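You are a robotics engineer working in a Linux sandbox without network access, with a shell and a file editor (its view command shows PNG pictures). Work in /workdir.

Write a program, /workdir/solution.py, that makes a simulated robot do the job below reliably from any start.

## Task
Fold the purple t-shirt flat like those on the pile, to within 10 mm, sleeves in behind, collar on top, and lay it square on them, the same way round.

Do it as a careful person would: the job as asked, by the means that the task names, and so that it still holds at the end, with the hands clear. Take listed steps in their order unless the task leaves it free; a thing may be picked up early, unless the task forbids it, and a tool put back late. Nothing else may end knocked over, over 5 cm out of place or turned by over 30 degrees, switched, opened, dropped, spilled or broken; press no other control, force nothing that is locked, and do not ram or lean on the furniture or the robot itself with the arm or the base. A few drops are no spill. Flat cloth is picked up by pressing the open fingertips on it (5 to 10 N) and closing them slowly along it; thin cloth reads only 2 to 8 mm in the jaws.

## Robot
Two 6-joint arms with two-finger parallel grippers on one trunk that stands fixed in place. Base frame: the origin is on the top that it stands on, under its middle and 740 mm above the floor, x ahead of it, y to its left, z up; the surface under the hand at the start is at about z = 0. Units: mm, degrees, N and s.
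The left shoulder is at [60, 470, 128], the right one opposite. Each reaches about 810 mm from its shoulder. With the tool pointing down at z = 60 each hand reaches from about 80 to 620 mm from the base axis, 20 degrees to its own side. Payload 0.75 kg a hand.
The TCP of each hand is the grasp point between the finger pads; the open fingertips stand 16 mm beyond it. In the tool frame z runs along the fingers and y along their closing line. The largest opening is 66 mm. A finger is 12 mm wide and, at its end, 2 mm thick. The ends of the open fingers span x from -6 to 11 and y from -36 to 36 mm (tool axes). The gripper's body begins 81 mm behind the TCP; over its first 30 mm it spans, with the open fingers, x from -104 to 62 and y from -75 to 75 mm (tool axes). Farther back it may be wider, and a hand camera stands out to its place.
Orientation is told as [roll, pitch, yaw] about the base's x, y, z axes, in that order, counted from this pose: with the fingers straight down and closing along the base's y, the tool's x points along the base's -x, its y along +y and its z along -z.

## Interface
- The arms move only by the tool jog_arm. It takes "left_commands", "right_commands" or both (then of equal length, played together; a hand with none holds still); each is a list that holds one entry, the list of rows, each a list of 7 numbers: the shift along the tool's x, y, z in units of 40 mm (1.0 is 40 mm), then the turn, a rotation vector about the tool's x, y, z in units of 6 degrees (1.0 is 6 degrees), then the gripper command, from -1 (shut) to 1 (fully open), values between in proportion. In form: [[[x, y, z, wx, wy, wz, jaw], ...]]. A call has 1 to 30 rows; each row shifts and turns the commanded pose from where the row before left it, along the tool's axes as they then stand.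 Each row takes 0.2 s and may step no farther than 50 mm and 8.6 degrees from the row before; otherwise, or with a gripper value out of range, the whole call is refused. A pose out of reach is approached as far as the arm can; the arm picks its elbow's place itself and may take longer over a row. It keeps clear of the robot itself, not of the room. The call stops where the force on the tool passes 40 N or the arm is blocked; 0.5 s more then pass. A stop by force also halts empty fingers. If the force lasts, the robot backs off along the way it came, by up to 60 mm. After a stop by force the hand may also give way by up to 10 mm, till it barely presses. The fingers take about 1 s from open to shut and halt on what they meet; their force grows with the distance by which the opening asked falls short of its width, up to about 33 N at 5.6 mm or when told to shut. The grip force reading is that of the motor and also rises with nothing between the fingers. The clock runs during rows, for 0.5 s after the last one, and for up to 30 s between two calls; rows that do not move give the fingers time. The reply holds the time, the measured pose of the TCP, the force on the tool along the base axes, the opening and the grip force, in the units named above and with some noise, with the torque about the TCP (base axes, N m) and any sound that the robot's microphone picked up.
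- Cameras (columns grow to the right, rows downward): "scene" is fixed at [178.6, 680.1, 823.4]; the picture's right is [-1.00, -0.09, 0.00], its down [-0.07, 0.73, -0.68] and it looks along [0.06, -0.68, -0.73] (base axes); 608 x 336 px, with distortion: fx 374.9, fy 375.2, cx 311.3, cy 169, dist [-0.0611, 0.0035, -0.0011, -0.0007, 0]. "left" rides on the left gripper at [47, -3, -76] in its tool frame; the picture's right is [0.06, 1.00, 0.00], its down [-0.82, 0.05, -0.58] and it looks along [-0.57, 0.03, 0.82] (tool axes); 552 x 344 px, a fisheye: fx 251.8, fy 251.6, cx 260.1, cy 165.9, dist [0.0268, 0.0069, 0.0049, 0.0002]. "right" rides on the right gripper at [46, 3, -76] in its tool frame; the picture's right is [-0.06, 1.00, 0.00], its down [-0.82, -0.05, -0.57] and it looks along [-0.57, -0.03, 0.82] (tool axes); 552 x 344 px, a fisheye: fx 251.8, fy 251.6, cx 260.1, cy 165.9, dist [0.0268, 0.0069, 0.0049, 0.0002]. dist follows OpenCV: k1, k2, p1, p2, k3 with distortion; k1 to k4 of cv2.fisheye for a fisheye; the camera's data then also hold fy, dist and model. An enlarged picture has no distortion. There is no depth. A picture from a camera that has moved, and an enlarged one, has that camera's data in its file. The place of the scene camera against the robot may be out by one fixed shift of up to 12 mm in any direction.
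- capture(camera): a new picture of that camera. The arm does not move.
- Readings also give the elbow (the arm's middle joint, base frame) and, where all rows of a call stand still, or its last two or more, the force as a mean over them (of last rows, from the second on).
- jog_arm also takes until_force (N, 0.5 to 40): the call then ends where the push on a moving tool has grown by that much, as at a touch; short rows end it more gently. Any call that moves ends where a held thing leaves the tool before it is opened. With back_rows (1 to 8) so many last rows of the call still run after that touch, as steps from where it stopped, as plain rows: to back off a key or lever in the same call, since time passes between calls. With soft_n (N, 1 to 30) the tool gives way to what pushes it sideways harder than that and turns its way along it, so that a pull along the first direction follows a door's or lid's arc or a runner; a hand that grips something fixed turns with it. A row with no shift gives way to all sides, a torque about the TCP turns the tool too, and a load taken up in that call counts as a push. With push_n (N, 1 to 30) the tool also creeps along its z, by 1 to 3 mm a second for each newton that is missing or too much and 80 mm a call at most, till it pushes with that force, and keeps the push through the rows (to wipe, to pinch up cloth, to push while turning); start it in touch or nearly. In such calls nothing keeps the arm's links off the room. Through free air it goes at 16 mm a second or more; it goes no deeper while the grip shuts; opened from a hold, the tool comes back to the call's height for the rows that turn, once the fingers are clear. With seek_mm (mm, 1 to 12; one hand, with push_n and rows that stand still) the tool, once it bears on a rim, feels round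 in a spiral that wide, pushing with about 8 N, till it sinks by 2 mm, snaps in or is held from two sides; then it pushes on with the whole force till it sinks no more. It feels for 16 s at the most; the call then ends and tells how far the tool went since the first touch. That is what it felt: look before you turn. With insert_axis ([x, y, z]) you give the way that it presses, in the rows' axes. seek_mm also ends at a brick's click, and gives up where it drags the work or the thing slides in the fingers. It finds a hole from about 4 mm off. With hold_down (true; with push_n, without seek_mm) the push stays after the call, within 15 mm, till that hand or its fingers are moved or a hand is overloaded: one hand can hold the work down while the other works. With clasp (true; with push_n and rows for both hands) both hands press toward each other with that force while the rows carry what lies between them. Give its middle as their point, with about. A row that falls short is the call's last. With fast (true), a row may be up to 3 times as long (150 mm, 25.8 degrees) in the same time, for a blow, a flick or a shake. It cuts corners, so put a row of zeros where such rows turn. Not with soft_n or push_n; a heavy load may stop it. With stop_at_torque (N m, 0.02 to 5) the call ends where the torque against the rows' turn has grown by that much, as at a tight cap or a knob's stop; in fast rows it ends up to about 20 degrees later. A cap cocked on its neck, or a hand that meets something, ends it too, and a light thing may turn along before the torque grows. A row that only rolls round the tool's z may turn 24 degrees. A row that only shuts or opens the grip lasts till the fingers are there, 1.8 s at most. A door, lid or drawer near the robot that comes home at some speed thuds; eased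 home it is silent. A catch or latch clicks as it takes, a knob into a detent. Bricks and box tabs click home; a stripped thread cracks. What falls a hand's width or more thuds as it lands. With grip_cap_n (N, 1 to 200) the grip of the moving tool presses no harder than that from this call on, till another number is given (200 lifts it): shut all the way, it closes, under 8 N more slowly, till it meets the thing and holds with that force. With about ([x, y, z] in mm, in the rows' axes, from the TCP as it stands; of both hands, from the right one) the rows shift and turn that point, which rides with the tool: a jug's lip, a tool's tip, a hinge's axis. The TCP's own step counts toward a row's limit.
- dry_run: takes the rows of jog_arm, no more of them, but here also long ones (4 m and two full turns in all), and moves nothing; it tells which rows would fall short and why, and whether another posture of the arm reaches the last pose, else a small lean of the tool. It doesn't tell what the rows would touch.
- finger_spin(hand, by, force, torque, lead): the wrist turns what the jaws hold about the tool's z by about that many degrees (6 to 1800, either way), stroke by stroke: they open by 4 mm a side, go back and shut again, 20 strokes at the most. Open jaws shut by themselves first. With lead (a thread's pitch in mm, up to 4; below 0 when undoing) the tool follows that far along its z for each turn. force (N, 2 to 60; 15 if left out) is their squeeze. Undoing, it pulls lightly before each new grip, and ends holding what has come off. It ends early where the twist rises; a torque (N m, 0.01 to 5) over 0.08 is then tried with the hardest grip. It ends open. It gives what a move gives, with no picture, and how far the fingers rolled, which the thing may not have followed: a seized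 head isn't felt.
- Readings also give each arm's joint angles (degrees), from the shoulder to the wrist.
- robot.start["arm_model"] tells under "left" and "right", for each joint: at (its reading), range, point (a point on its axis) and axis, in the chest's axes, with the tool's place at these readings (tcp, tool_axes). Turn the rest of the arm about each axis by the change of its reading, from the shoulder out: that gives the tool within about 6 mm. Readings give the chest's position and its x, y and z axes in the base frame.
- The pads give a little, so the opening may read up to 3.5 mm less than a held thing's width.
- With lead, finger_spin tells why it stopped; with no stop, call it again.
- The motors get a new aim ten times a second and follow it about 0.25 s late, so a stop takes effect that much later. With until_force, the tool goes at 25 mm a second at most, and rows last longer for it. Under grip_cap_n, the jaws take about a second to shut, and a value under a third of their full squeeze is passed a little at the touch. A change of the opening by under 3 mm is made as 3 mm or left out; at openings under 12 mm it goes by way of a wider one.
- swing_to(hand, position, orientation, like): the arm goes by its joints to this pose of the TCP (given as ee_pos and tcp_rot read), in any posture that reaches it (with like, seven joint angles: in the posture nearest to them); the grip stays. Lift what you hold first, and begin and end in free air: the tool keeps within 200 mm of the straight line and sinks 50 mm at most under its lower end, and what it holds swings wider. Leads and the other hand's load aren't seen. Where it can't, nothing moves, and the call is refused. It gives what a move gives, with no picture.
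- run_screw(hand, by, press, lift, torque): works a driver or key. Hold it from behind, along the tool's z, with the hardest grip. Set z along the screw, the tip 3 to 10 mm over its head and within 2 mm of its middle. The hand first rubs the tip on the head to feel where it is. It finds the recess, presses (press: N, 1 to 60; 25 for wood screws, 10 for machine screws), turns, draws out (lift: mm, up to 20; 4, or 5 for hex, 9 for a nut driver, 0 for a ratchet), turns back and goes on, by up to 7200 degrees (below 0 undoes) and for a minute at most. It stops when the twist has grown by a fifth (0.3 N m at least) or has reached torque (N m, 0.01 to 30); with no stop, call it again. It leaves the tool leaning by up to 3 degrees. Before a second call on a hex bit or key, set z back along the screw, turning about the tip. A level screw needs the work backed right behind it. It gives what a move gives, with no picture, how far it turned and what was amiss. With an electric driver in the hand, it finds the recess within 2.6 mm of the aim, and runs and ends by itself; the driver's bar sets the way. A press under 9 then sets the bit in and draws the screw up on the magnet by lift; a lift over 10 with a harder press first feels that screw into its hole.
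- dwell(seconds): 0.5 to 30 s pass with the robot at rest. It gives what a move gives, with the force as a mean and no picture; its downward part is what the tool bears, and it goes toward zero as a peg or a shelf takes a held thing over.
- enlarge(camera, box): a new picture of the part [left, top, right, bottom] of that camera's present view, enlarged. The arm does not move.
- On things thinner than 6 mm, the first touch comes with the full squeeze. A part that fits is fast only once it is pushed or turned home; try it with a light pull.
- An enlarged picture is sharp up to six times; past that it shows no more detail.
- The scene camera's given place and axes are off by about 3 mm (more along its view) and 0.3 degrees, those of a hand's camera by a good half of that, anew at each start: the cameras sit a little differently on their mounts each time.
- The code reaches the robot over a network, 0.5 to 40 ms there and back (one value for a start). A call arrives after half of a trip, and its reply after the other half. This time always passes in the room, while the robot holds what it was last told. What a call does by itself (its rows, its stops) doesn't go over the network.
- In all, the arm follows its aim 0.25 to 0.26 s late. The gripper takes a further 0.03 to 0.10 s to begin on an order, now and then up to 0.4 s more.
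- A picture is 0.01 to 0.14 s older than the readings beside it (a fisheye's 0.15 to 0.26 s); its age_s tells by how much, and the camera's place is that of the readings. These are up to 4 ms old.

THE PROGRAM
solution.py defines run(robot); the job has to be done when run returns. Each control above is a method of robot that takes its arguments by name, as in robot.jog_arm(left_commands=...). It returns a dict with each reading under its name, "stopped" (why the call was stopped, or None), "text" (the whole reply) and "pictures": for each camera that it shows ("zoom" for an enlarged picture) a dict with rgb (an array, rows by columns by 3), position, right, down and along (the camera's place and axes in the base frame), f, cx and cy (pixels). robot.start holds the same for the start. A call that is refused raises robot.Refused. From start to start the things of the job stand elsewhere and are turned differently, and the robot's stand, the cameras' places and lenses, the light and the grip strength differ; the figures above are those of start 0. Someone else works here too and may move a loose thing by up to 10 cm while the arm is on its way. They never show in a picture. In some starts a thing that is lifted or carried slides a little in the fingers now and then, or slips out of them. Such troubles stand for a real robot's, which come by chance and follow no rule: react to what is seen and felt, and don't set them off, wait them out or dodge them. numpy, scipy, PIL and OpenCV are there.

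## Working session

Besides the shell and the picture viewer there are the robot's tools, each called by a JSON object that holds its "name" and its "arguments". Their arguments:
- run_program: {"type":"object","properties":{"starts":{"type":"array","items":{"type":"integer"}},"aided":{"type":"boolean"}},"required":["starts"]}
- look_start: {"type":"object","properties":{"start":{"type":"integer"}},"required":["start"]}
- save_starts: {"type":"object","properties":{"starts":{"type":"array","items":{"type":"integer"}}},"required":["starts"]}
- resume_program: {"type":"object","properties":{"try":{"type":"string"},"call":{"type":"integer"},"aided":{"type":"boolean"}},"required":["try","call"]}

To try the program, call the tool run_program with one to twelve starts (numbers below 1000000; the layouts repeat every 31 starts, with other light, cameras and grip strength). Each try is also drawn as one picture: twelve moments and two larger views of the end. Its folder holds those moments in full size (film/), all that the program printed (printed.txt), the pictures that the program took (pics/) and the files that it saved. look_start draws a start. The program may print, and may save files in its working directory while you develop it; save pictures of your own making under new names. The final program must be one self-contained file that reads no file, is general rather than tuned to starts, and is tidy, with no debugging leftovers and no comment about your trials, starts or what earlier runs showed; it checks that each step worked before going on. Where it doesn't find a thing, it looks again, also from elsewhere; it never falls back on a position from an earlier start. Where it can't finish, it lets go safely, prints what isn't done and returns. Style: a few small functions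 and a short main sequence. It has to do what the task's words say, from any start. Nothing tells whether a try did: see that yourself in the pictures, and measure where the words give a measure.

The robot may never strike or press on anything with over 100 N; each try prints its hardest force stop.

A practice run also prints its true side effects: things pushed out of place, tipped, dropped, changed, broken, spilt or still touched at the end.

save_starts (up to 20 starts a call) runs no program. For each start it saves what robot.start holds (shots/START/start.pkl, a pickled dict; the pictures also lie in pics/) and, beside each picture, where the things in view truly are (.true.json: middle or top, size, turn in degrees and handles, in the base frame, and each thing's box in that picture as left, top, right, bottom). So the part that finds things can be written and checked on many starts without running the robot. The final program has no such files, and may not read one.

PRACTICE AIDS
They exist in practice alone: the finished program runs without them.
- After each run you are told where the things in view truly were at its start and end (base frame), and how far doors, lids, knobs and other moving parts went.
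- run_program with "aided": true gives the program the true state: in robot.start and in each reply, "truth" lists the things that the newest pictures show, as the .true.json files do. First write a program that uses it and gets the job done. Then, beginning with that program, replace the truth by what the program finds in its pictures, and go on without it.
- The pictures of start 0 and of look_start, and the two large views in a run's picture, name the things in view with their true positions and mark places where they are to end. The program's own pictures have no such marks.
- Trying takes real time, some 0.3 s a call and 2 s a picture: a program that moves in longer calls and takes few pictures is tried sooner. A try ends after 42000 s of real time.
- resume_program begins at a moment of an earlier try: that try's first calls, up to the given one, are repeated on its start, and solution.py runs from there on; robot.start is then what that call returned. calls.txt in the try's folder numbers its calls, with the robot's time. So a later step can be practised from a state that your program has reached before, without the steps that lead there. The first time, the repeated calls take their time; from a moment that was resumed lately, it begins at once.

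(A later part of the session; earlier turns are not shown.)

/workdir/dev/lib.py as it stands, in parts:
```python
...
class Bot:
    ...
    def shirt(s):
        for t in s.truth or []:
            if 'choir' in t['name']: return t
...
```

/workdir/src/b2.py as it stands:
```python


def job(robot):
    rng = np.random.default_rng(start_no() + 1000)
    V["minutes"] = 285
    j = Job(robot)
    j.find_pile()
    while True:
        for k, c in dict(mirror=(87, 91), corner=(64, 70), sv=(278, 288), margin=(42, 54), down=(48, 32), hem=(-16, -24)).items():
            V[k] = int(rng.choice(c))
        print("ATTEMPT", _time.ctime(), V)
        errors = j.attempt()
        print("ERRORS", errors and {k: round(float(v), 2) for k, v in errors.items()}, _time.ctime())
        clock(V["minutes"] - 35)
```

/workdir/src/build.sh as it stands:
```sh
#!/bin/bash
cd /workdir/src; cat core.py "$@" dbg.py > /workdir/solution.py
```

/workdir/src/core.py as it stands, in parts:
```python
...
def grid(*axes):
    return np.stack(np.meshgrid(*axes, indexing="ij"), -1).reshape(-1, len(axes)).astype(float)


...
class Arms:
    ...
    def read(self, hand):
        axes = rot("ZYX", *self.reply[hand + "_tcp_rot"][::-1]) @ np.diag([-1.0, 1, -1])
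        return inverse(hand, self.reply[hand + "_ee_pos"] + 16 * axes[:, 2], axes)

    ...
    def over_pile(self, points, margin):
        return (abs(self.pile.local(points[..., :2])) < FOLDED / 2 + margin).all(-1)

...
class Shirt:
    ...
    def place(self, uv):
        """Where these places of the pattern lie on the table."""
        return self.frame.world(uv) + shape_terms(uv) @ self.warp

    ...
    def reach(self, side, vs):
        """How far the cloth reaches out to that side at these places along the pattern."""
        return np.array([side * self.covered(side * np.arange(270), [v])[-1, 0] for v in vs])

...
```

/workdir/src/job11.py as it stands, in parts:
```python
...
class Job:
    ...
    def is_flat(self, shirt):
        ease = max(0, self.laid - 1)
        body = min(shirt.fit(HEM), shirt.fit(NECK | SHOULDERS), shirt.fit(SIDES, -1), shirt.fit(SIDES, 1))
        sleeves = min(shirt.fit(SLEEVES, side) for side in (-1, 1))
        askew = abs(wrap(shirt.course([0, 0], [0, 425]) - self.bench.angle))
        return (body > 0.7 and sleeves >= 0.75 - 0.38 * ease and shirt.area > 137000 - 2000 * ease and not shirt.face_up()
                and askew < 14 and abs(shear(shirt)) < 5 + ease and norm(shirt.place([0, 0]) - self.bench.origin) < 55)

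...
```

```bash
cd /workdir/src; sed -n 1,400p job11.py
```

```text
# ---------------------------------------------------------------- the job

ROPE_LAID = np.array([[255, 0], [150, 280], [-150, 280], [-255, 0]])
ROPE_X = 345
PRINT = np.array([[0, -18], [-38, -75.5], [38, -73.5]])
LAYING = ((139, 230, 0), (132, 203, 5), (83, 173, 10), (18, 126, 18), (-36, 73, 25), (-66, 36, 30), (-81, 19, 35))
PATIENCE = 39000


def print_frame(marks):
    """The frame of a folded shirt whose print has these marks."""
    own, seen = ((points - points.mean(0)) @ [1, 1j] for points in (PRINT, marks[:, :2]))
    angle = 90 + np.angle(np.vdot(own, seen), deg=True)
    return Frame(Frame(marks[:, :2].mean(0), angle).world(-PRINT.mean(0)), angle)


def abreast(way):
    """Both hands' paths from waypoints.

    These hold x, y and z of the hands' middle, the bearing to the left one, their distance,
    and how far their fingers tilt toward each other and ahead.
    """
    middle, (z, course, width, inward, ahead) = spaced(way)[:, :2], spaced(way).T[2:, :, None]
    left, front = toward(course[:, 0]), toward(course[:, 0] - 90)
    return {h: np.hstack([middle + SIDE[h] * width / 2 * left, z, course - way[0][3], ahead * front - SIDE[h] * inward * left])
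            for h in HANDS}


def waypoint(frame, v, z, width, *tilts):
    """Hands abreast across a garment's frame, whichever way it points."""
    return np.array([*frame.world([0, v]), z, 90 + wrap(frame.angle, 180), width, *tilts])


def lifted(grips, height):
    """The waypoint of hands that hold these two points at that height."""
    span = grips["left"] - grips["right"]
    return np.array([*(grips["left"] - span / 2), height, bearing(span), norm(span)])


class Job:
    def __init__(self, robot):
        self.arms = Arms(robot)
        self.eyes, self.hands = Eyes(self.arms), Hands(self.arms)
        self.began = time.time()

    def time_left(self):
        return self.began + PATIENCE - time.time()

    # ------------------------------------------------------------ looking

    def find_pile(self):
        pictures = []
        for hand in HANDS:
            half = grid(np.linspace(0, 520, 7), SIDE[hand] * np.linspace(0, 460, 6))
            pictures += self.eyes.cover(hand, at_height(half, 0), (450, 620))
        note = self.eyes.chart(pictures, (-300, -600), (700, 600), 50).note()
        if note is None:
            raise Trouble("the pile is not in view")
        marks = self.eyes.calibrate(np.append(note, 50))
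        self.arms.pile, self.arms.pile_top = print_frame(marks), marks[:, 2].mean() + 3
        print("pile", self.arms.pile, marks[:, 2], SPY.thing("folded"))  # DBG

    def edge_pictures(self, frame, height, leans):
        """Pictures of each edge of a folded shirt, from above that edge and, with a lean, from across the shirt."""
        hand, views = "right" if frame.origin[1] < 0 else "left", []
        for out, along in (([0, 115], [95, 0]), ([95, 0], [0, 115]), ([0, -115], [95, 0]), ([-95, 0], [0, 115])):
            for lean in leans:
                points = frame.world(grid([0.2 - lean, 0.2, 1, 1.3], [-1.1, -0.5, 0, 0.5, 1.1]) @ [out, along])
                place = frame.world(np.multiply(out, 1 - 3 * lean))
                views.append(self.eyes.view_from(hand, at_height(points, height), np.append(place, height + 300)))
        pictures = self.eyes.take(hand, views)
        _pickle.dump([(p.hand, p.joints, p.rgb) for p in pictures], open(f"p{SPY.charts + 1:02d}.pkl", "wb"))  # DBG
        return pictures

    def find_pile_again(self):
        """Takes the pile's present place from its print, looking more widely if that is not where it was."""
        arms = self.arms
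        for _ in range(3):
            pictures = self.edge_pictures(arms.pile, arms.pile_top + 10, [1])
            marks = self.eyes.find_print(pictures, np.append(arms.pile.world(PRINT[0]), arms.pile_top - 3))
            if marks is not None:
                arms.pile = print_frame(marks)
                print("pile", self.arms.pile, marks[:, 2], SPY.thing("folded"))  # DBG
                return
            around = at_height(arms.pile.world(grid(*[np.linspace(-170, 170, 5)] * 2)), arms.pile_top)
            pictures = self.eyes.cover("right", around, (380, 550))
            note = self.eyes.chart(pictures, arms.pile.origin - 200, arms.pile.origin + 200, arms.pile_top).note()
            if note is not None:
                arms.pile = Frame(Frame(note, arms.pile.angle).world(-PRINT[0]), arms.pile.angle)
        raise Trouble("the print on the pile is not in view")

    def site(self, outline, x, y, angle):
        """The frame at x, y or farther left in which that outline lies clear of the pile."""
        frames = [Frame(np.array([x, left], float), angle) for left in range(y, 300, 5)]
        return min(frames, key=lambda frame: self.arms.over_pile(frame.world(trace(outline, 10)[0]), 20).sum())

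    def choose_bench(self):
        self.bench, self.rope_site = self.site(PATTERN, 505, 95, 160), self.site(ROPE_LAID, 445, 145, 180)
        corners = self.arms.pile.world(FOLDED / 2 * grid((-1, 1), (-1, 1)))
        self.rope_start = max(-20, (corners[:, 1] + 45 - np.maximum(0, 260 - corners[:, 0])).max())
        print("bench", self.bench, self.rope_site, self.rope_start)  # DBG

    def look(self, points, name="", height=3, before=None):
        """The shirt, looked for round `points` and from there on as far as it goes."""
        pictures = []
        for _ in range(3):
            pictures += self.eyes.cover("left", at_height(points, 0), (430, 600), most=3)
            chart = self.eyes.chart(pictures, (-100, -350), (720, 800), height)
            shirt = Shirt(chart, before)
            points = shirt.edge + 16 * toward(shirt.normals)
            points = points[(chart.at(chart.seen, points) == 0) & ~self.arms.over_pile(points, 60)]
            if len(points) < 3:
                break
        show(chart, name, lines=[shirt.place(OUTLINE)])  # DBG
        print("shirt", len(pictures), shirt.place([0, 0]), "angle %.0f shear %.0f" % (shirt.course([0, 0], [0, 425]), shear(shirt)), "area", shirt.area, "neck %.2f sh %.2f %.2f hem %.2f sides %.2f %.2f all %.2f" % (shirt.fit(NECK), shirt.fit(SHOULDERS, -1), shirt.fit(SHOULDERS, 1), shirt.fit(HEM), shirt.fit(SIDES, -1), shirt.fit(SIDES, 1), shirt.fits.mean()), "sleeves %.2f %.2f" % (shirt.fit(SLEEVES, -1), shirt.fit(SLEEVES, 1)), shirt.face_up())  # DBG
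        save(self)  # DBG
        return shirt

    def look_bench(self, name="", before=None):
        return self.look(self.bench.world(grid(np.linspace(-230, 230, 7), np.linspace(-20, 450, 6))), name, before=before)

    def look_round(self, name):
        return self.look(grid(np.linspace(130, 570, 6), self.rope_start + np.linspace(-40, 600, 7)), name)

    # ------------------------------------------------------------ unfolding

    def tip(self, shirt, score, inset=22):
        """A pinch just inside the point of the edge with the best score, and the bearing from it inward."""
        end = shirt.edge[np.argmax(score)]
        inward = bearing(shirt.points[norm(shirt.points - end) < 45].mean(0) - end)
        return end + inset * toward(inward), inward

    def drag_out(self, hand, grip, line, length, travel, height, level=0):
        """One hand hangs the shirt from one point and lowers it sideways, so that it trails on the table."""
        start = [ROPE_X, self.rope_start]
        self.rope_end = np.add(start, [0, travel])
        lift = [*self.arms.pile.origin, 400] if level else [*grip, 170]
        way = [[*grip, level], lift, [*start, length + 80], [*start, length + 20], [*self.rope_end, max(height, length + 20 - travel)],
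               [*self.rope_end, height]]
        self.hands.carry({hand: Move(grip, line, spaced(way), 44 if level else 60, False, 2, level=level)})

    def loosen(self, shirt):
        """Draws the heap out, so that a corner trails behind."""
        self.drag_out("left", *self.tip(shirt, shirt.edge @ toward(70 + 50 * self.steps.count("loosen")), 35), 400, 510, 25)
        return self.let_trail()

    def let_trail(self):
        self.hands.release(90)
        shirt = self.look_round("loosen")
        shirt.drawn_from = self.rope_end
        return shirt

    def stretch(self, start, hang, widest):
        """Both hands go from the waypoint `start` to `hang`, and apart till the cloth is taut; gives their distance."""
        width = min(start[4], widest)
        self.hands.follow(abreast([start, start + [0, 0, 120, 0, 0], [*hang[:4], width]]))
        while width < widest:
            way = [[*hang[:4], w] for w in (width, min(width + 30, widest))]
            self.hands.follow(abreast(way), step=12)
            width, reached = way[1][4], norm(self.arms.tip("left") - self.arms.tip("right"))
            print("stretch", width, reached)  # DBG
            if reached < width - 9:
                return reached + 5
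        return width

    def lay(self, start, hang, widest, frame, way, stroke):
        """Both hands hang up what they hold, stretch it and lay it down along the frame's (v, z) waypoints."""
        width = self.stretch(start, hang, widest)
        snap("hang", "scene")  # DBG
        direction = frame.angle + 180 * (way[-1][0] < way[0][0])
        self.hands.follow(abreast([[*hang[:4], width]] + [waypoint(frame, v, z, width) for v, z in way]), 42)
        snap("laid", "scene")  # DBG
        self.hands.release(direction, stroke)

    def first_corner(self, shirt):
        """Scores for the points of the edge: the best is the one to hang the shirt by."""
        edge = shirt.edge
        if shirt.drawn_from is not None:
            return norm(edge - shirt.drawn_from)
        if self.shows_shoulders(shirt):
            return -norm(edge - shirt.place([-247 if shirt.face_up() else 247, 322]))
        if self.steps[-2:-1] == ["lay_by_corners"] and not shirt.face_up():
            apex = edge[edge[:, 0].argmin()]
            return -edge @ [1, 0.6] - 1000 * (norm(edge - apex) > 110)
        bluntness = cKDTree(shirt.points).query_ball_point(edge, 50, return_length=True)
        return (-0.6 if shirt.face_up() else 0.3) * edge[:, 1] - bluntness

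    def lay_by_corners(self, shirt):
        """Hangs the shirt by a corner, takes the corner that trails as well and lays out what hangs between them."""
        grip, inward = self.tip(shirt, self.first_corner(shirt))
        self.drag_out("left", grip, inward + 90, 505, 425, 125)
        around = grid(ROPE_X + np.linspace(-110, 110, 4), self.rope_start + np.linspace(0, 260, 4))
        pictures = self.eyes.cover("right", at_height(around, 0), (330, 520), most=3)
        rope = Shirt(self.eyes.chart(pictures, (100, -200), (600, 480), 5))
        show(rope.chart, "rope")  # DBG
        grip, inward = self.tip(rope, norm(rope.edge - self.rope_end), 18)
        if norm(grip - SHOULDER["right"][:2]) > 700:
            return self.let_trail()
        start, hang = lifted({"left": self.rope_end, "right": grip}, 50), waypoint(self.rope_site, 245, 340, 480)
        self.hands.pinch({"right": Move(grip, inward + 90, abreast([start, hang])["right"], opening=60, anchored=False, slack=2)})
        self.lay(start, hang, 520, self.rope_site, ((300, 300), (45, 55), (20, 12)), 0)
        return self.look_round("corners")

    def pair(self, shirt, points):
        """These two points, at u < 0 and u > 0, for the two hands; None if the shirt would end face up that way."""
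        collar_near = points[1][1] > points[0][1]
        if (shirt.face_up() or shirt.fits.mean() > 0.8) and shirt.face_up() == collar_near:
            return None
        return dict(zip(HANDS, points[::-1] if collar_near else points))

    def shows_shoulders(self, shirt):
        return shirt.fit(NECK) > 0.45 and shirt.fit(SHOULDERS) > 0.55 and shirt.area > 60000 or shirt.fits.mean() > 0.65

    def shoulder_grips(self, shirt, u):
        distance, near = shirt.tree.query(shirt.place([[-u, 443 - 0.4 * u], [u, 443 - 0.4 * u]]))
        if self.shows_shoulders(shirt) and distance.max() < 45:
            return self.pair(shirt, shirt.edge[near] - 30 * toward(shirt.course([0, 300], [0, 425])))

    def hem_grips(self, shirt):
        if shirt.fit(HEM) > 0.6 and min(shirt.fit(SIDES, s) for s in (-1, 1)) > 0.5 and shirt.area > 70000:
            hem = OUTLINE[HEM & shirt.fits, 0]
            return self.pair(shirt, shirt.place([[hem.min() + 10, 28], [hem.max() - 10, 28]]))

    def take(self, grips, line, hang, slack):
        start = lifted(grips, 0)
        paths = abreast([start, hang])
        self.hands.pinch({h: Move(grips[h], line, paths[h], slack=slack) for h in HANDS})
        return start

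    def grip_width(self):
        return (165, 135, 105)[self.laid % 3]

    def lay_by_shoulders(self, shirt):
        u = self.grip_width()
        end, self.laid = 408 - 0.4 * u, self.laid + 1
        hang = waypoint(Frame(self.bench.world([0, -42]), self.bench.angle + 5), 0, end + 90, 2 * u)
        start = self.take(self.shoulder_grips(shirt, u), shirt.course([0, 300], [0, 425]), hang, 0.7)
        way = ((-30, end + 17), (45, end - 25), (130, end - 80), (200, end - 147), (end - 55, 95), (end - 13, 40), (end, 12))
        self.lay(start, hang, 2 * u + 40, self.bench, way, 15)
        return self.smooth(self.look_bench("shoulders"))

    def smooth(self, shirt):
        """Strokes the shoulders outward."""
        if shirt.face_up() or shirt.area < 120000 or not self.shows_shoulders(shirt):
            return shirt
        for side in (-1, 1):
            edge = shirt.edge[shirt.tree.query(shirt.place([side * 105, 401]))[1]]
            out = toward(shirt.course([0, 0], [0, 425]) - 20 * side)
            self.hands.slide("left", edge - 15 * out, edge + 7 * out)
        return self.look_bench("smooth")

    def lay_by_hem(self, shirt):
        hang = waypoint(self.bench, 320, 495, 290)
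        start = self.take(self.hem_grips(shirt), shirt.course([0, 100], [0, 0]), hang, 0.5)
        self.lay(start, hang, start[4] + 14, self.bench, ((470, 455), (53, 55), (28, 12)), 25)
        return self.look_bench("hem")

    def is_flat(self, shirt):
        ease = max(0, self.laid - 1)
        body = min(shirt.fit(HEM), shirt.fit(NECK | SHOULDERS), shirt.fit(SIDES, -1), shirt.fit(SIDES, 1))
        sleeves = min(shirt.fit(SLEEVES, side) for side in (-1, 1))
        askew = abs(wrap(shirt.course([0, 0], [0, 425]) - self.bench.angle))
        return (body > 0.7 and sleeves >= 0.75 - 0.38 * ease and shirt.area > 137000 - 2000 * ease and not shirt.face_up()
                and askew < 14 and abs(shear(shirt)) < 5 + ease and norm(shirt.place([0, 0]) - self.bench.origin) < 55)

    def next_step(self, shirt):
        if shirt.drawn_from is None:
            if self.shoulder_grips(shirt, self.grip_width()) and self.steps[-3:] != ["lay_by_shoulders"] * 3:
                return self.lay_by_shoulders
            if self.hem_grips(shirt) and not {"lay_by_hem", "lay_by_shoulders"} & set(self.steps[-2:]):
                return self.lay_by_hem
            stuck = self.steps[-4:] == ["lay_by_corners"] * 4 and not self.shows_shoulders(shirt)
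            if stuck or shirt.area < (42000 if self.steps else 70000):
                return self.loosen
        return self.lay_by_corners

    def unfold(self, shirt):
        self.steps, self.laid = [], 0
        while not self.is_flat(shirt):
            if len(self.steps) >= 24 or self.time_left() < 0:
                raise Trouble("the shirt did not come flat")
            step = self.next_step(shirt)
            self.steps.append(step.__name__)
            clock(V['minutes'])  # DBG
            try:
                shirt = step(shirt)
            except (Trouble, self.arms.robot.Refused) as trouble:
                print("TROUBLE", trouble)
                self.recover()
                shirt = self.find_shirt()
        return shirt

    def recover(self):
        """Lays down what is held, clear of the pile, lets go and raises both hands."""
        arms = self.arms
        arms.queue, arms.holding = [], set()
        carrying = [h for h in HANDS if arms.opening[h] == 0 and arms.holds(h) and arms.tip(h)[2] > 70][:1]
        for hand in sorted(HANDS, key=carrying.count):
            try:
                if hand in carrying:
                    tip, y = arms.tip(hand), self.rope_start + 60
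                    height = max(tip[2], 480 * (tip[1] < y))
                    self.hands.follow({hand: spaced([tip, [*tip[:2], height], [ROPE_X, y, height], [ROPE_X, y + 250 * (hand == "left"), 50]])})
                arms.plan({hand: [self.hands.shifted(hand, arms.aim(hand), [0, 0, 12])]}, {hand: OPEN}, rows=3)
                arms.plan({hand: [self.hands.shifted(hand, arms.aim(hand), [0, 30 * SIDE[hand], max(5, 200 - arms.tip(hand)[2])])]})
                arms.plan({hand: arms.others_away({})[hand]})
                arms.play()
            except (Trouble, arms.robot.Refused) as trouble:
                print("TROUBLE 2", trouble)

    # ------------------------------------------------------------ folding

    def arc(self, grip, target, line, top, end, **how):
        """The move that turns the cloth at `grip` over to `target`, rising by `top` of a half circle."""
        part, way, span = np.linspace(0, 1, 7)[1:], toward(bearing(target - grip)), norm(target - grip)
        xy = grip + way * span * (0.5 * part + 0.25 - 0.25 * np.cos(np.pi * part))[:, None]
        z = top * span / 2 * np.sin(np.pi * part) + end * part
        return Move(grip, line, np.column_stack([xy, z, 0 * part, -28 * np.outer(part, way)]), **how)

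    def flip(self, moves, stroke):
        self.hands.carry(moves)
        self.hands.release(bearing(moves["left"].path[-1, :2] - moves["left"].grip), stroke)

    def seen_again(self, shirt, name):
        shirt = self.look_bench(name, shirt)
        print("profile", [shirt.reach(side, (20, 80, 150, 215, 280, 340, 385)).astype(int).tolist() for side in (-1, 1)])  # DBG
        return shirt

    def fold_sleeve(self, shirt, side):
        mirror = V["mirror"]
        if side > 0:
            mirror += np.clip(mirror - 9 - shirt.reach(-1, range(230, 390, 10)).mean(), -7, 5)
        u = shirt.reach(side, [295])[0] - 26
        grip, target = shirt.place([side * u, 295]), shirt.place([side * (2 * mirror - u), V["sv"]])
        self.flip({"left": self.arc(grip, target, shirt.course([0, 295], [side * 100, 295]), 0.8, 19, opening=40)}, 5)
        return self.seen_again(shirt, "sleeve")

    def fold_corner(self, shirt, side):
        across, along = shirt.course([0, 20], [side * 100, 20]), shirt.course([0, 0], [0, 100])
        grip = self.tip(shirt, shirt.edge @ (toward(across) - 0.8 * toward(along)), 30)[0]
        target = shirt.place([side * (2 * V["corner"] - 136), 20])
        self.flip({"left": self.arc(grip, target, across, 1, 21 + 4 * side, opening=46)}, 6)
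        return self.seen_again(shirt, "corner")

    def fold_half(self, shirt):
        left, right = shirt.covered(np.arange(-130, 131), [25])[[-1, 0], 0]
        middle = (shirt.reach(1, range(320, 390, 10)) - shirt.reach(-1, range(320, 390, 10))).mean() / 2
        neck = shirt.covered([0], np.arange(300, 470))[-1, 1]
        half, moves = max(34, (left - right) / 2 - 20), {}
        for hand in HANDS:
            u = (left + right) / 2 + SIDE[hand] * half
            hem = shirt.covered([u], np.arange(-30, 100))[0, 1]
            grip, target = shirt.place([[u, hem + 30], [middle + SIDE[hand] * 1.08 * half, neck - hem - 30 + V["hem"]]])
            moves[hand] = self.arc(grip, target, shirt.course([0, 100], [0, 0]), 0.85, 29, opening=44, slack=0.5, level=2)
        print("half", left, right, middle, neck, hem)  # DBG
        self.flip(moves, 8)
        return shirt

    def find_package(self, shirt):
        """The frame along the middle of the folded shirt, from its fold on, its width at the fold and its length."""
        rough = Frame(shirt.place([0, 320]), shirt.course([0, 215], [0, 425]))
        pictures = self.edge_pictures(rough, 12, [0])
        points = self.eyes.section(pictures, rough.origin, 12)
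        if not 6000 < len(points) < 12000:
            raise Trouble("the shirt did not stay folded")
        u, v = rough.local(points).T
        slope, offset = np.polyfit(*(c[abs(v - v.min() - 95) < 70] for c in (v, u)), 1)
        frame = Frame(rough.world([offset, 0]), rough.angle - np.degrees(slope))
        u, v = frame.local(points).T
        width = np.ptp(u[v < v.min() + 45])
        fold = np.mean([v[abs(u - side * (width / 2 - 25)) < 8].min() for side in (-1, 1)])
        show(self.eyes.chart(pictures, rough.origin - 220, rough.origin + 220, 12), "package", lines=[frame.world([[0, fold], [0, v.max()]])])  # DBG
        print("package", len(points), "turn %.1f width %.0f %.0f length %.0f" % (-np.degrees(slope), width, np.ptp(u), v.max() - fold), "neck", frame.local(np.array(SPY.thing("choir")["neck"][:2])) - [0, fold] if SPY.truth else "")  # DBG
        save(self)  # DBG
        return Frame(frame.world([0, fold]), frame.angle), width, v.max() - fold

    def transfer(self, shirt):
        """Both hands take the folded shirt by its fold and lay it on the pile, which turns it face up."""
        frame, width, length = self.find_package(shirt)
        pile, top, width = self.arms.pile, self.arms.pile_top, width - V["margin"]
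        starts = grid([-width / 2], range(60, 140))
        far = starts[norm(at_height(pile.world(starts), top + 215) - SHOULDER["left"]) < 803, 1].max(initial=60)
        up = [waypoint(frame, v, z, width, 25, lean) for v, z, lean in ((V["deep"], 0, -35), (70, 148, -15), (105, top + 230, 0))]
        down = [waypoint(pile, min(v + (217 - length) / 2, far), top + z, width + 6, 25, lean) for v, z, lean in LAYING]
        paths = abreast(up + down)
        self.hands.pinch({h: Move(frame.world([SIDE[h] * width / 2, V["deep"]]), frame.angle + 180, paths[h], opening=V["open"], slack=0.5,
                                  level=V["level"], slant=V["slant"]) for h in HANDS})
        self.hands.follow(abreast(up + down[:1]), V["step"])
        snap("hang", *HANDS); peek([*pile.origin, 160])  # DBG
        self.hands.follow(abreast(down), V["down"])
        self.hands.release(pile.angle + 180, 12)

    def retry(self, step, shirt, *what):
        for _ in range(3):
            try:
                return step(shirt, *what)
            except Missed as trouble:
                print("TROUBLE", trouble)
```

```bash
cd /workdir/src; sed -n 400,480p job11.py; cat ../dev/sim.py; ls /workdir/runs | tail -20; nproc; free -g
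```

```text
                print("TROUBLE", trouble)
                self.recover()
                shirt = self.look_bench("missed", shirt)
        raise Trouble("the cloth could not be pinched")

    def fold(self, shirt):
        for side in (-1, 1):
            for step in (self.fold_sleeve, self.fold_corner):
                shirt = self.retry(step, shirt, side)
            if shirt.reach(side, range(40, 390, 10)).max() > 125:
                raise Trouble("a side did not stay folded")
        shirt = self.retry(self.fold_half, shirt)
        self.find_pile_again()
        save(self)  # DBG
        self.retry(self.transfer, shirt)

    # ------------------------------------------------------------ checking

    def inspect(self):
        """The errors of the shirt on the pile by name, each as a share of what is allowed."""
        pile, top = self.arms.pile, self.arms.pile_top
        pictures = self.edge_pictures(pile, top + 10, [0, 1])
        foot, body = (pile.local(self.eyes.section(pictures, pile.origin, top + z)) for z in (2, 13))
        marks = self.eyes.find_print(pictures, np.append(pile.origin, top + 22))
        show(self.eyes.chart(pictures, pile.origin - 220, pile.origin + 220, top + 14), "end", lines=[pile.world(FOLDED / 2 * [[1, 1], [1, -1], [-1, -1], [-1, 1]])])  # DBG
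        save(self)  # DBG
        if marks is None or len(body) < 3000 or marks[:, 2].mean() < top + 6:
            print("JUDGE no print", len(body))  # DBG
            return {"front": np.inf}
        chest, ways = print_frame(marks), np.array([[-1, 1, 0], [0, 0, -1]])
        foot_edges, body_edges = (foot @ ways).max(0), (body @ ways).max(0)
        left, right, near = np.where(foot_edges > FOLDED @ abs(ways) / 2 + 2, foot_edges, body_edges + 2)
        collar, far = pile.local(chest.world([0, 101]))
        fill = ConvexHull(body).volume / np.prod(np.ptp(body, axis=0))
        print("JUDGE foot", foot_edges, "body", body_edges, "far %.0f collar %.0f turn %.1f fill %.3f" % (far, collar, wrap(chest.angle - pile.angle), fill), "z", marks[:, 2] - top)  # DBG
        return {"width": abs(left + right - 2 - FOLDED[0]) / 7, "length": abs(near + far - 2 - FOLDED[1]) / 8,
                "place": max(abs(left - right), abs(near - far)) / 18, "squareness": (1 - fill) / 0.11,
                "height": (marks[:, 2].mean() - top) / 35, "collar": abs(collar + (left - right) / 2) / 20,
                "turn": abs(wrap(chest.angle - pile.angle)) / 8}

    def take_back(self, u, v, level):
        """The right hand takes the shirt off the pile by that place and draws it out on the table."""
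        pile = self.arms.pile
        self.drag_out("right", pile.world([u, v]), pile.angle, 480, 230 - self.rope_start, 60, self.arms.pile_top + level)
        self.hands.release(90)

    def find_shirt(self):
        """The shirt on the table; it is fetched from the pile if the table shows too little of it."""
        for place in (None, (50, 55, 18), (50, 50, 8), (0, 0, 2), (-50, 40, 2), (50, -60, 2), (-50, -60, 2), (0, 70, 2)):
            try:
                if place:
                    self.take_back(*place)
                shirt = self.look_round("heap")
                if shirt.area > 18000:
                    return shirt
            except (Trouble, self.arms.robot.Refused) as trouble:
                print("TROUBLE", trouble)
                self.recover()
        raise Lost("the shirt was not found")

    def attempt(self):
        """Folds the shirt and lays it on the pile; gives the errors of the result, or None if it did not get there."""
        self.choose_bench()
        try:
            self.fold(self.unfold(self.find_shirt()))
            return self.inspect()
        except (Trouble, self.arms.robot.Refused) as trouble:
            print("TROUBLE This attempt ends:", trouble)
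            self.recover()


def shear(shirt):
    return wrap(shirt.course([0, 0], [0, 425]) - shirt.course([-100, 220], [100, 220]) - 90)


V = dict(minutes=600, mirror=89, sv=278, corner=66, hem=-20, margin=50, deep=28, step=48, open=56, level=2, slant=35, down=48)
"""kinematic stand-in with a flat painted table: python sim.py START"""
import sys,os,pickle,json,importlib.util,numpy as np,cv2
sys.path.insert(0,'/workdir/dev'); import lib
from lib import A,Ro,R0,SH
S_clip=lambda s,a,b:s.S.Frame(A([505.,110]),161).world(np.c_[s.S.PATTERN[:,0].clip(-92,92),s.S.PATTERN[:,1].clip(a,b)])
class Sim:
    class Refused(Exception): pass
    def __init__(s,n,S):
        s.S=S; s.start=pickle.load(open(f'/workdir/shots/{n}/start.pkl','rb')); s.start['truth']=json.load(open(f'/workdir/shots/{n}/pics/000_scene.true.json'))['things']
        s.r=dict(s.start); s.P={h:list(lib.pose(s.r,h)) for h in SH}; s.rng=np.random.default_rng(n)
        s.d={h:np.r_[0,0,0,s.rng.uniform(-4,4,3)] for h in SH}; s.log=[]
        s.mount={h:(s.P[h][1].T@(c['position']-s.P[h][0]),s.P[h][1].T@np.c_[c['right'],c['down'],c['along']]) for h,c in s.start['pictures'].items() if h in SH}
        t=max([t for t in s.start['truth'] if 'folded' in t['name']],key=lambda t:t['centre'][2]); s.pile=S.Frame(A(t['centre'][:2]),t['yaw']+90)
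        s.shapes=[A([t for t in s.start['truth'] if 'choir' in t['name']][0]['corners'])[:,:2]]
        F=S.Frame; P=S.PATTERN; box=lambda a,b,c,d:A([[a,c],[b,c],[b,d],[a,d]],float); f=F(A([505.,110]),161); g=F(A([190.,230]),-21)
        rope=[A([[345,520],[290,200],[340,90],[400,250]],float)]; tri=[F(A([627.,236]),207).world(np.c_[P[:,0],P[:,1].clip(200,500)])]
        clip=lambda a,b,c=0:[f.world(np.c_[P[:,0].clip(a,b),P[:,1].clip(c,500)])]
        s.script=[rope,tri,clip(-300,300)]; s.clip=clip; s.tail=True
        s.tri=F(A([520.,60]),140)
        if os.environ.get('FLAT'): s.shapes=clip(-300,300); s.script=[]; s.d={h:np.zeros(6) for h in SH}
    def jog_arm(s,**k):
        r=dict(s.r); r['text']=''; s.log.append(k)
        for h in SH:
            for row in k.get(h+'_commands',[[]])[0]:
                assert np.linalg.norm(row[:3])*40<=50 and np.linalg.norm(row[3:6])*6<=8.6 and abs(row[6])<=1,row
                p,R=s.P[h]; s.P[h]=[p+R@row[:3]*40,R@Ro.from_rotvec(A(row[3:6])*6,degrees=True).as_matrix()]
                if not lib.ok(h,*s.P[h],0): s.bad=getattr(s,'bad',0)+1; (s.bad<4) and print('   sim: unreachable',h,s.P[h][0].round(),lib.ik(h,*s.P[h]))
                r[h+'_finger_gap']=max(3,33*(row[6]+1))
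            r[h+'_ee_pos']=s.P[h][0].round(1).tolist(); r[h+'_tcp_rot']=Ro.from_matrix(s.P[h][1]@R0).as_euler('xyz',degrees=True).round(1).tolist()
        if any(s.r[h+'_finger_gap']<4<r[h+'_finger_gap'] for h in SH) and s.script: s.shapes=s.script.pop(0)
        elif not s.script and any(s.r[h+'_finger_gap']<4<r[h+'_finger_gap'] for h in SH):
            import traceback; fr=sys._getframe(); L={}
            while fr: L[fr.f_code.co_name]=fr.f_locals; fr=fr.f_back
            if 'fold_corner' in L: s.shapes=s.clip(-92,300) if L['fold_corner']['side']<0 else s.clip(-92,92)
            if 'fold_side' in L: s.shapes=s.clip(-92,300)
            if 'fold_half' in L: s.shapes=s.clip(-92,92,205)
            if 'fold_down' in L: s.shapes=[A(s.clip(-92,92)[0]*0+S_clip(s,0,222))]
            if 'transfer' in L or 'carry_over' in L: s.shapes=[]
            if 'take_back' in L: raise TimeoutError('done')
        r['time']+=0.5+0.2*max(len(k.get(h+'_commands',[[]])[0]) for h in SH); s.r=r; return r
    def enlarge(s,**k): return {}
    def capture(s,camera):
        if camera=='scene': return {}
        h=camera; p,R=s.P[h]; t,R=s.S.forward(h,s.S.inverse(h,p+16*R[:,2],R)+s.d[h]); p=t-16*R[:,2]
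        c=dict(s.start['pictures'][h]); c['position']=p+R@s.mount[h][0]; c['right'],c['down'],c['along']=(R@s.mount[h][1]).T
        im=np.full((344*2,552*2,3),(200,190,170),np.uint8)
        def poly(P,z,col):
            P=np.concatenate([np.linspace(a,b,12) for a,b in zip(P,np.roll(P,-1,0))]); u=lib.project(c,np.c_[P,np.full(len(P),z)])
            cv2.fillPoly(im,[((u*2+.5)*16).astype(np.int32)],col,cv2.LINE_AA,4)
        box=lambda a,b,v=0:s.pile.world(A([[-a,v-b],[a,v-b],[a,v+b],[-a,v+b]]))
        for P in s.shapes: poly(P,3,(90,60,130))
        poly(box(94,114),62,(90,60,130)); poly(box(20,22,-19),62,(220,170,60)); poly(box(67,5,-74),62,(210,200,210))
        c['rgb']=cv2.resize(im,(552,344),interpolation=cv2.INTER_AREA); return {'pictures':{h:c}}
def load():
    sp=importlib.util.spec_from_file_location('sol','/workdir/solution.py'); S=importlib.util.module_from_spec(sp); sys.modules['sol']=S; sp.loader.exec_module(S); return S
if __name__=='__main__':
    n=int(sys.argv[1]); os.system(f'rm -rf /tmp/m_start{n}'); os.makedirs(f'/tmp/m_start{n}'); os.chdir(f'/tmp/m_start{n}')
    S=load(); m=Sim(n,S); S.run(m); print(m.d)
018_start21
018_start24
018_start26
018_start27
018_start3
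019_start12
020_start12
021_start12
022_start12
023_start12
024_start12
025_start12
026_start12
027_start12
028_start0
028_start12
028_start20
028_start3
029_start12
030_start12
2
               total        used        free      shared  buff/cache   available
Mem:               3           0           3           0           0           3
Swap:              0           0           0
```

```bash
cd /workdir/src; python - <<'E'
s=open('job11.py').read()
s=s.replace("""        u = shirt.reach(side, [295])[0] - 26
        grip, target""","""        us = shirt.reach(side, [295])[0] - np.arange(26, 75)
        u = us[np.argmin(self.arms.over_pile(shirt.place(grid(side * (us + 20), [295])), 32))]
        grip, target""")
s=s.replace("        while not self.is_flat(shirt):","        while not (self.steps and self.is_flat(shirt)):")
open('job11.py','w').write(s)
E
./build.sh hands.py job11.py b2.py; cd ../dev; (timeout 250 python sim.py 2 &  timeout 250 python sim.py 0; wait); grep -E "TROUBLE|ERRORS|ATTEMPT|Error|bench" /tmp/m_start2/log.txt | head -20; echo; grep -E "TROUBLE|ERRORS|ATTEMPT|Error|bench" /tmp/m_start0/log.txt | head
```

```text
{'left': array([ 0. ,  0. ,  0. ,  1.1, -1.8, -3.7]), 'right': array([ 0. ,  0. ,  0. , -3.9,  2.5,  3.3])}
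{'left': array([ 0. ,  0. ,  0. , -1.9, -1.6,  2.5]), 'right': array([ 0. ,  0. ,  0. , -3.3,  0.8,  1.8])}
ATTEMPT Sun Jan  3 02:46:59 2027 {'minutes': 285, 'mirror': 91, 'sv': 288, 'corner': 64, 'hem': -24, 'margin': 42, 'deep': 28, 'step': 48, 'open': 56, 'level': 2, 'slant': 35, 'down': 32}
bench Frame(origin=array([505., 130.]), angle=160) Frame(origin=array([445., 235.]), angle=180) 18.022628818428487
#132 take<cover<look<look_bench t=218.7 dt=3.1 real=0 | l p=[317, 219, 348] F=[1, 1, -1] gap=66.0 
#134 take<cover<look<look_bench t=221.4 dt=2.7 real=0 | l p=[326, 348, 382] F=[1, 1, -1] gap=66.0 
#144 take<cover<look<look_bench t=241.3 dt=2.3 real=0 | l p=[293, 157, 390] F=[1, 1, -1] gap=66.0 
#146 take<cover<look<look_bench t=244.4 dt=3.1 real=0 | l p=[317, 346, 390] F=[1, 1, -1] gap=66.0 
#155 take<cover<look<look_bench t=259.4 dt=4.1 real=0 | l p=[362, 276, 511] F=[1, 1, -1] gap=66.0 
#157 take<cover<look<look_bench t=261.5 dt=2.1 real=0 | l p=[173, 169, 368] F=[1, 1, -1] gap=66.0 
#166 take<cover<look<look_bench t=276.1 dt=3.5 real=0 | l p=[412, 256, 368] F=[1, 1, -1] gap=66.0 
#168 take<cover<look<look_bench t=278.0 dt=1.9 real=0 | l p=[205, 259, 358] F=[1, 1, -1] gap=66.0 
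#170 take<cover<look<look_bench t=279.7 dt=1.7 real=0 | l p=[280, 203, 342] F=[1, 1, -1] gap=66.0 
ERRORS {'front': inf} Sun Jan  3 02:47:16 2027
ATTEMPT Sun Jan  3 02:47:16 2027 {'minutes': 285, 'mirror': 91, 'sv': 288, 'corner': 64, 'hem': -24, 'margin': 42, 'deep': 28, 'step': 48, 'open': 56, 'level': 2, 'slant': 35, 'down': 48}
bench Frame(origin=array([505., 130.]), angle=160) Frame(origin=array([445., 235.]), angle=180) 17.917923690430214
TROUBLE the shirt is not in view
    if 'take_back' in L: raise TimeoutError('done')
TimeoutError: done

ATTEMPT Sun Jan  3 02:46:59 2027 {'minutes': 285, 'mirror': 87, 'sv': 288, 'corner': 70, 'hem': -16, 'margin': 54, 'deep': 28, 'step': 48, 'open': 56, 'level': 2, 'slant': 35, 'down': 32}
bench Frame(origin=array([505.,  95.]), angle=160) Frame(origin=array([445., 155.]), angle=180) -20
#112 take<cover<look<look_bench t=185.2 dt=4.1 real=0 | l p=[306, 126, 376] F=[0, -1, 0] gap=66.0 | r p=[302, -499, 305] F=[0, -1, 0] gap=30.0 
#114 take<cover<look<look_bench t=187.1 dt=1.9 real=0 | l p=[152, 194, 482] F=[0, -1, 0] gap=66.0 
#123 take<cover<look<look_bench t=205.7 dt=2.5 real=0 | l p=[345, 369, 351] F=[0, -1, 0] gap=66.0 
#125 take<cover<look<look_bench t=209.8 dt=4.1 real=0 | l p=[326, 160, 350] F=[0, -1, 0] gap=66.0 
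#127 take<cover<look<look_bench t=211.7 dt=1.9 real=0 | l p=[218, 194, 416] F=[0, -1, 0] gap=66.0 
#136 take<cover<look<look_bench t=228.3 dt=5.9 real=0 | l p=[334, 159, 508] F=[0, -1, 0] gap=66.0 
#138 take<cover<look<look_bench t=230.2 dt=1.9 real=0 | l p=[450, 276, 350] F=[0, -1, 0] gap=66.0 
#140 take<cover<look<look_bench t=232.3 dt=2.1 real=0 | l p=[277, 474, 356] F=[0, -1, 0] gap=66.0 
```

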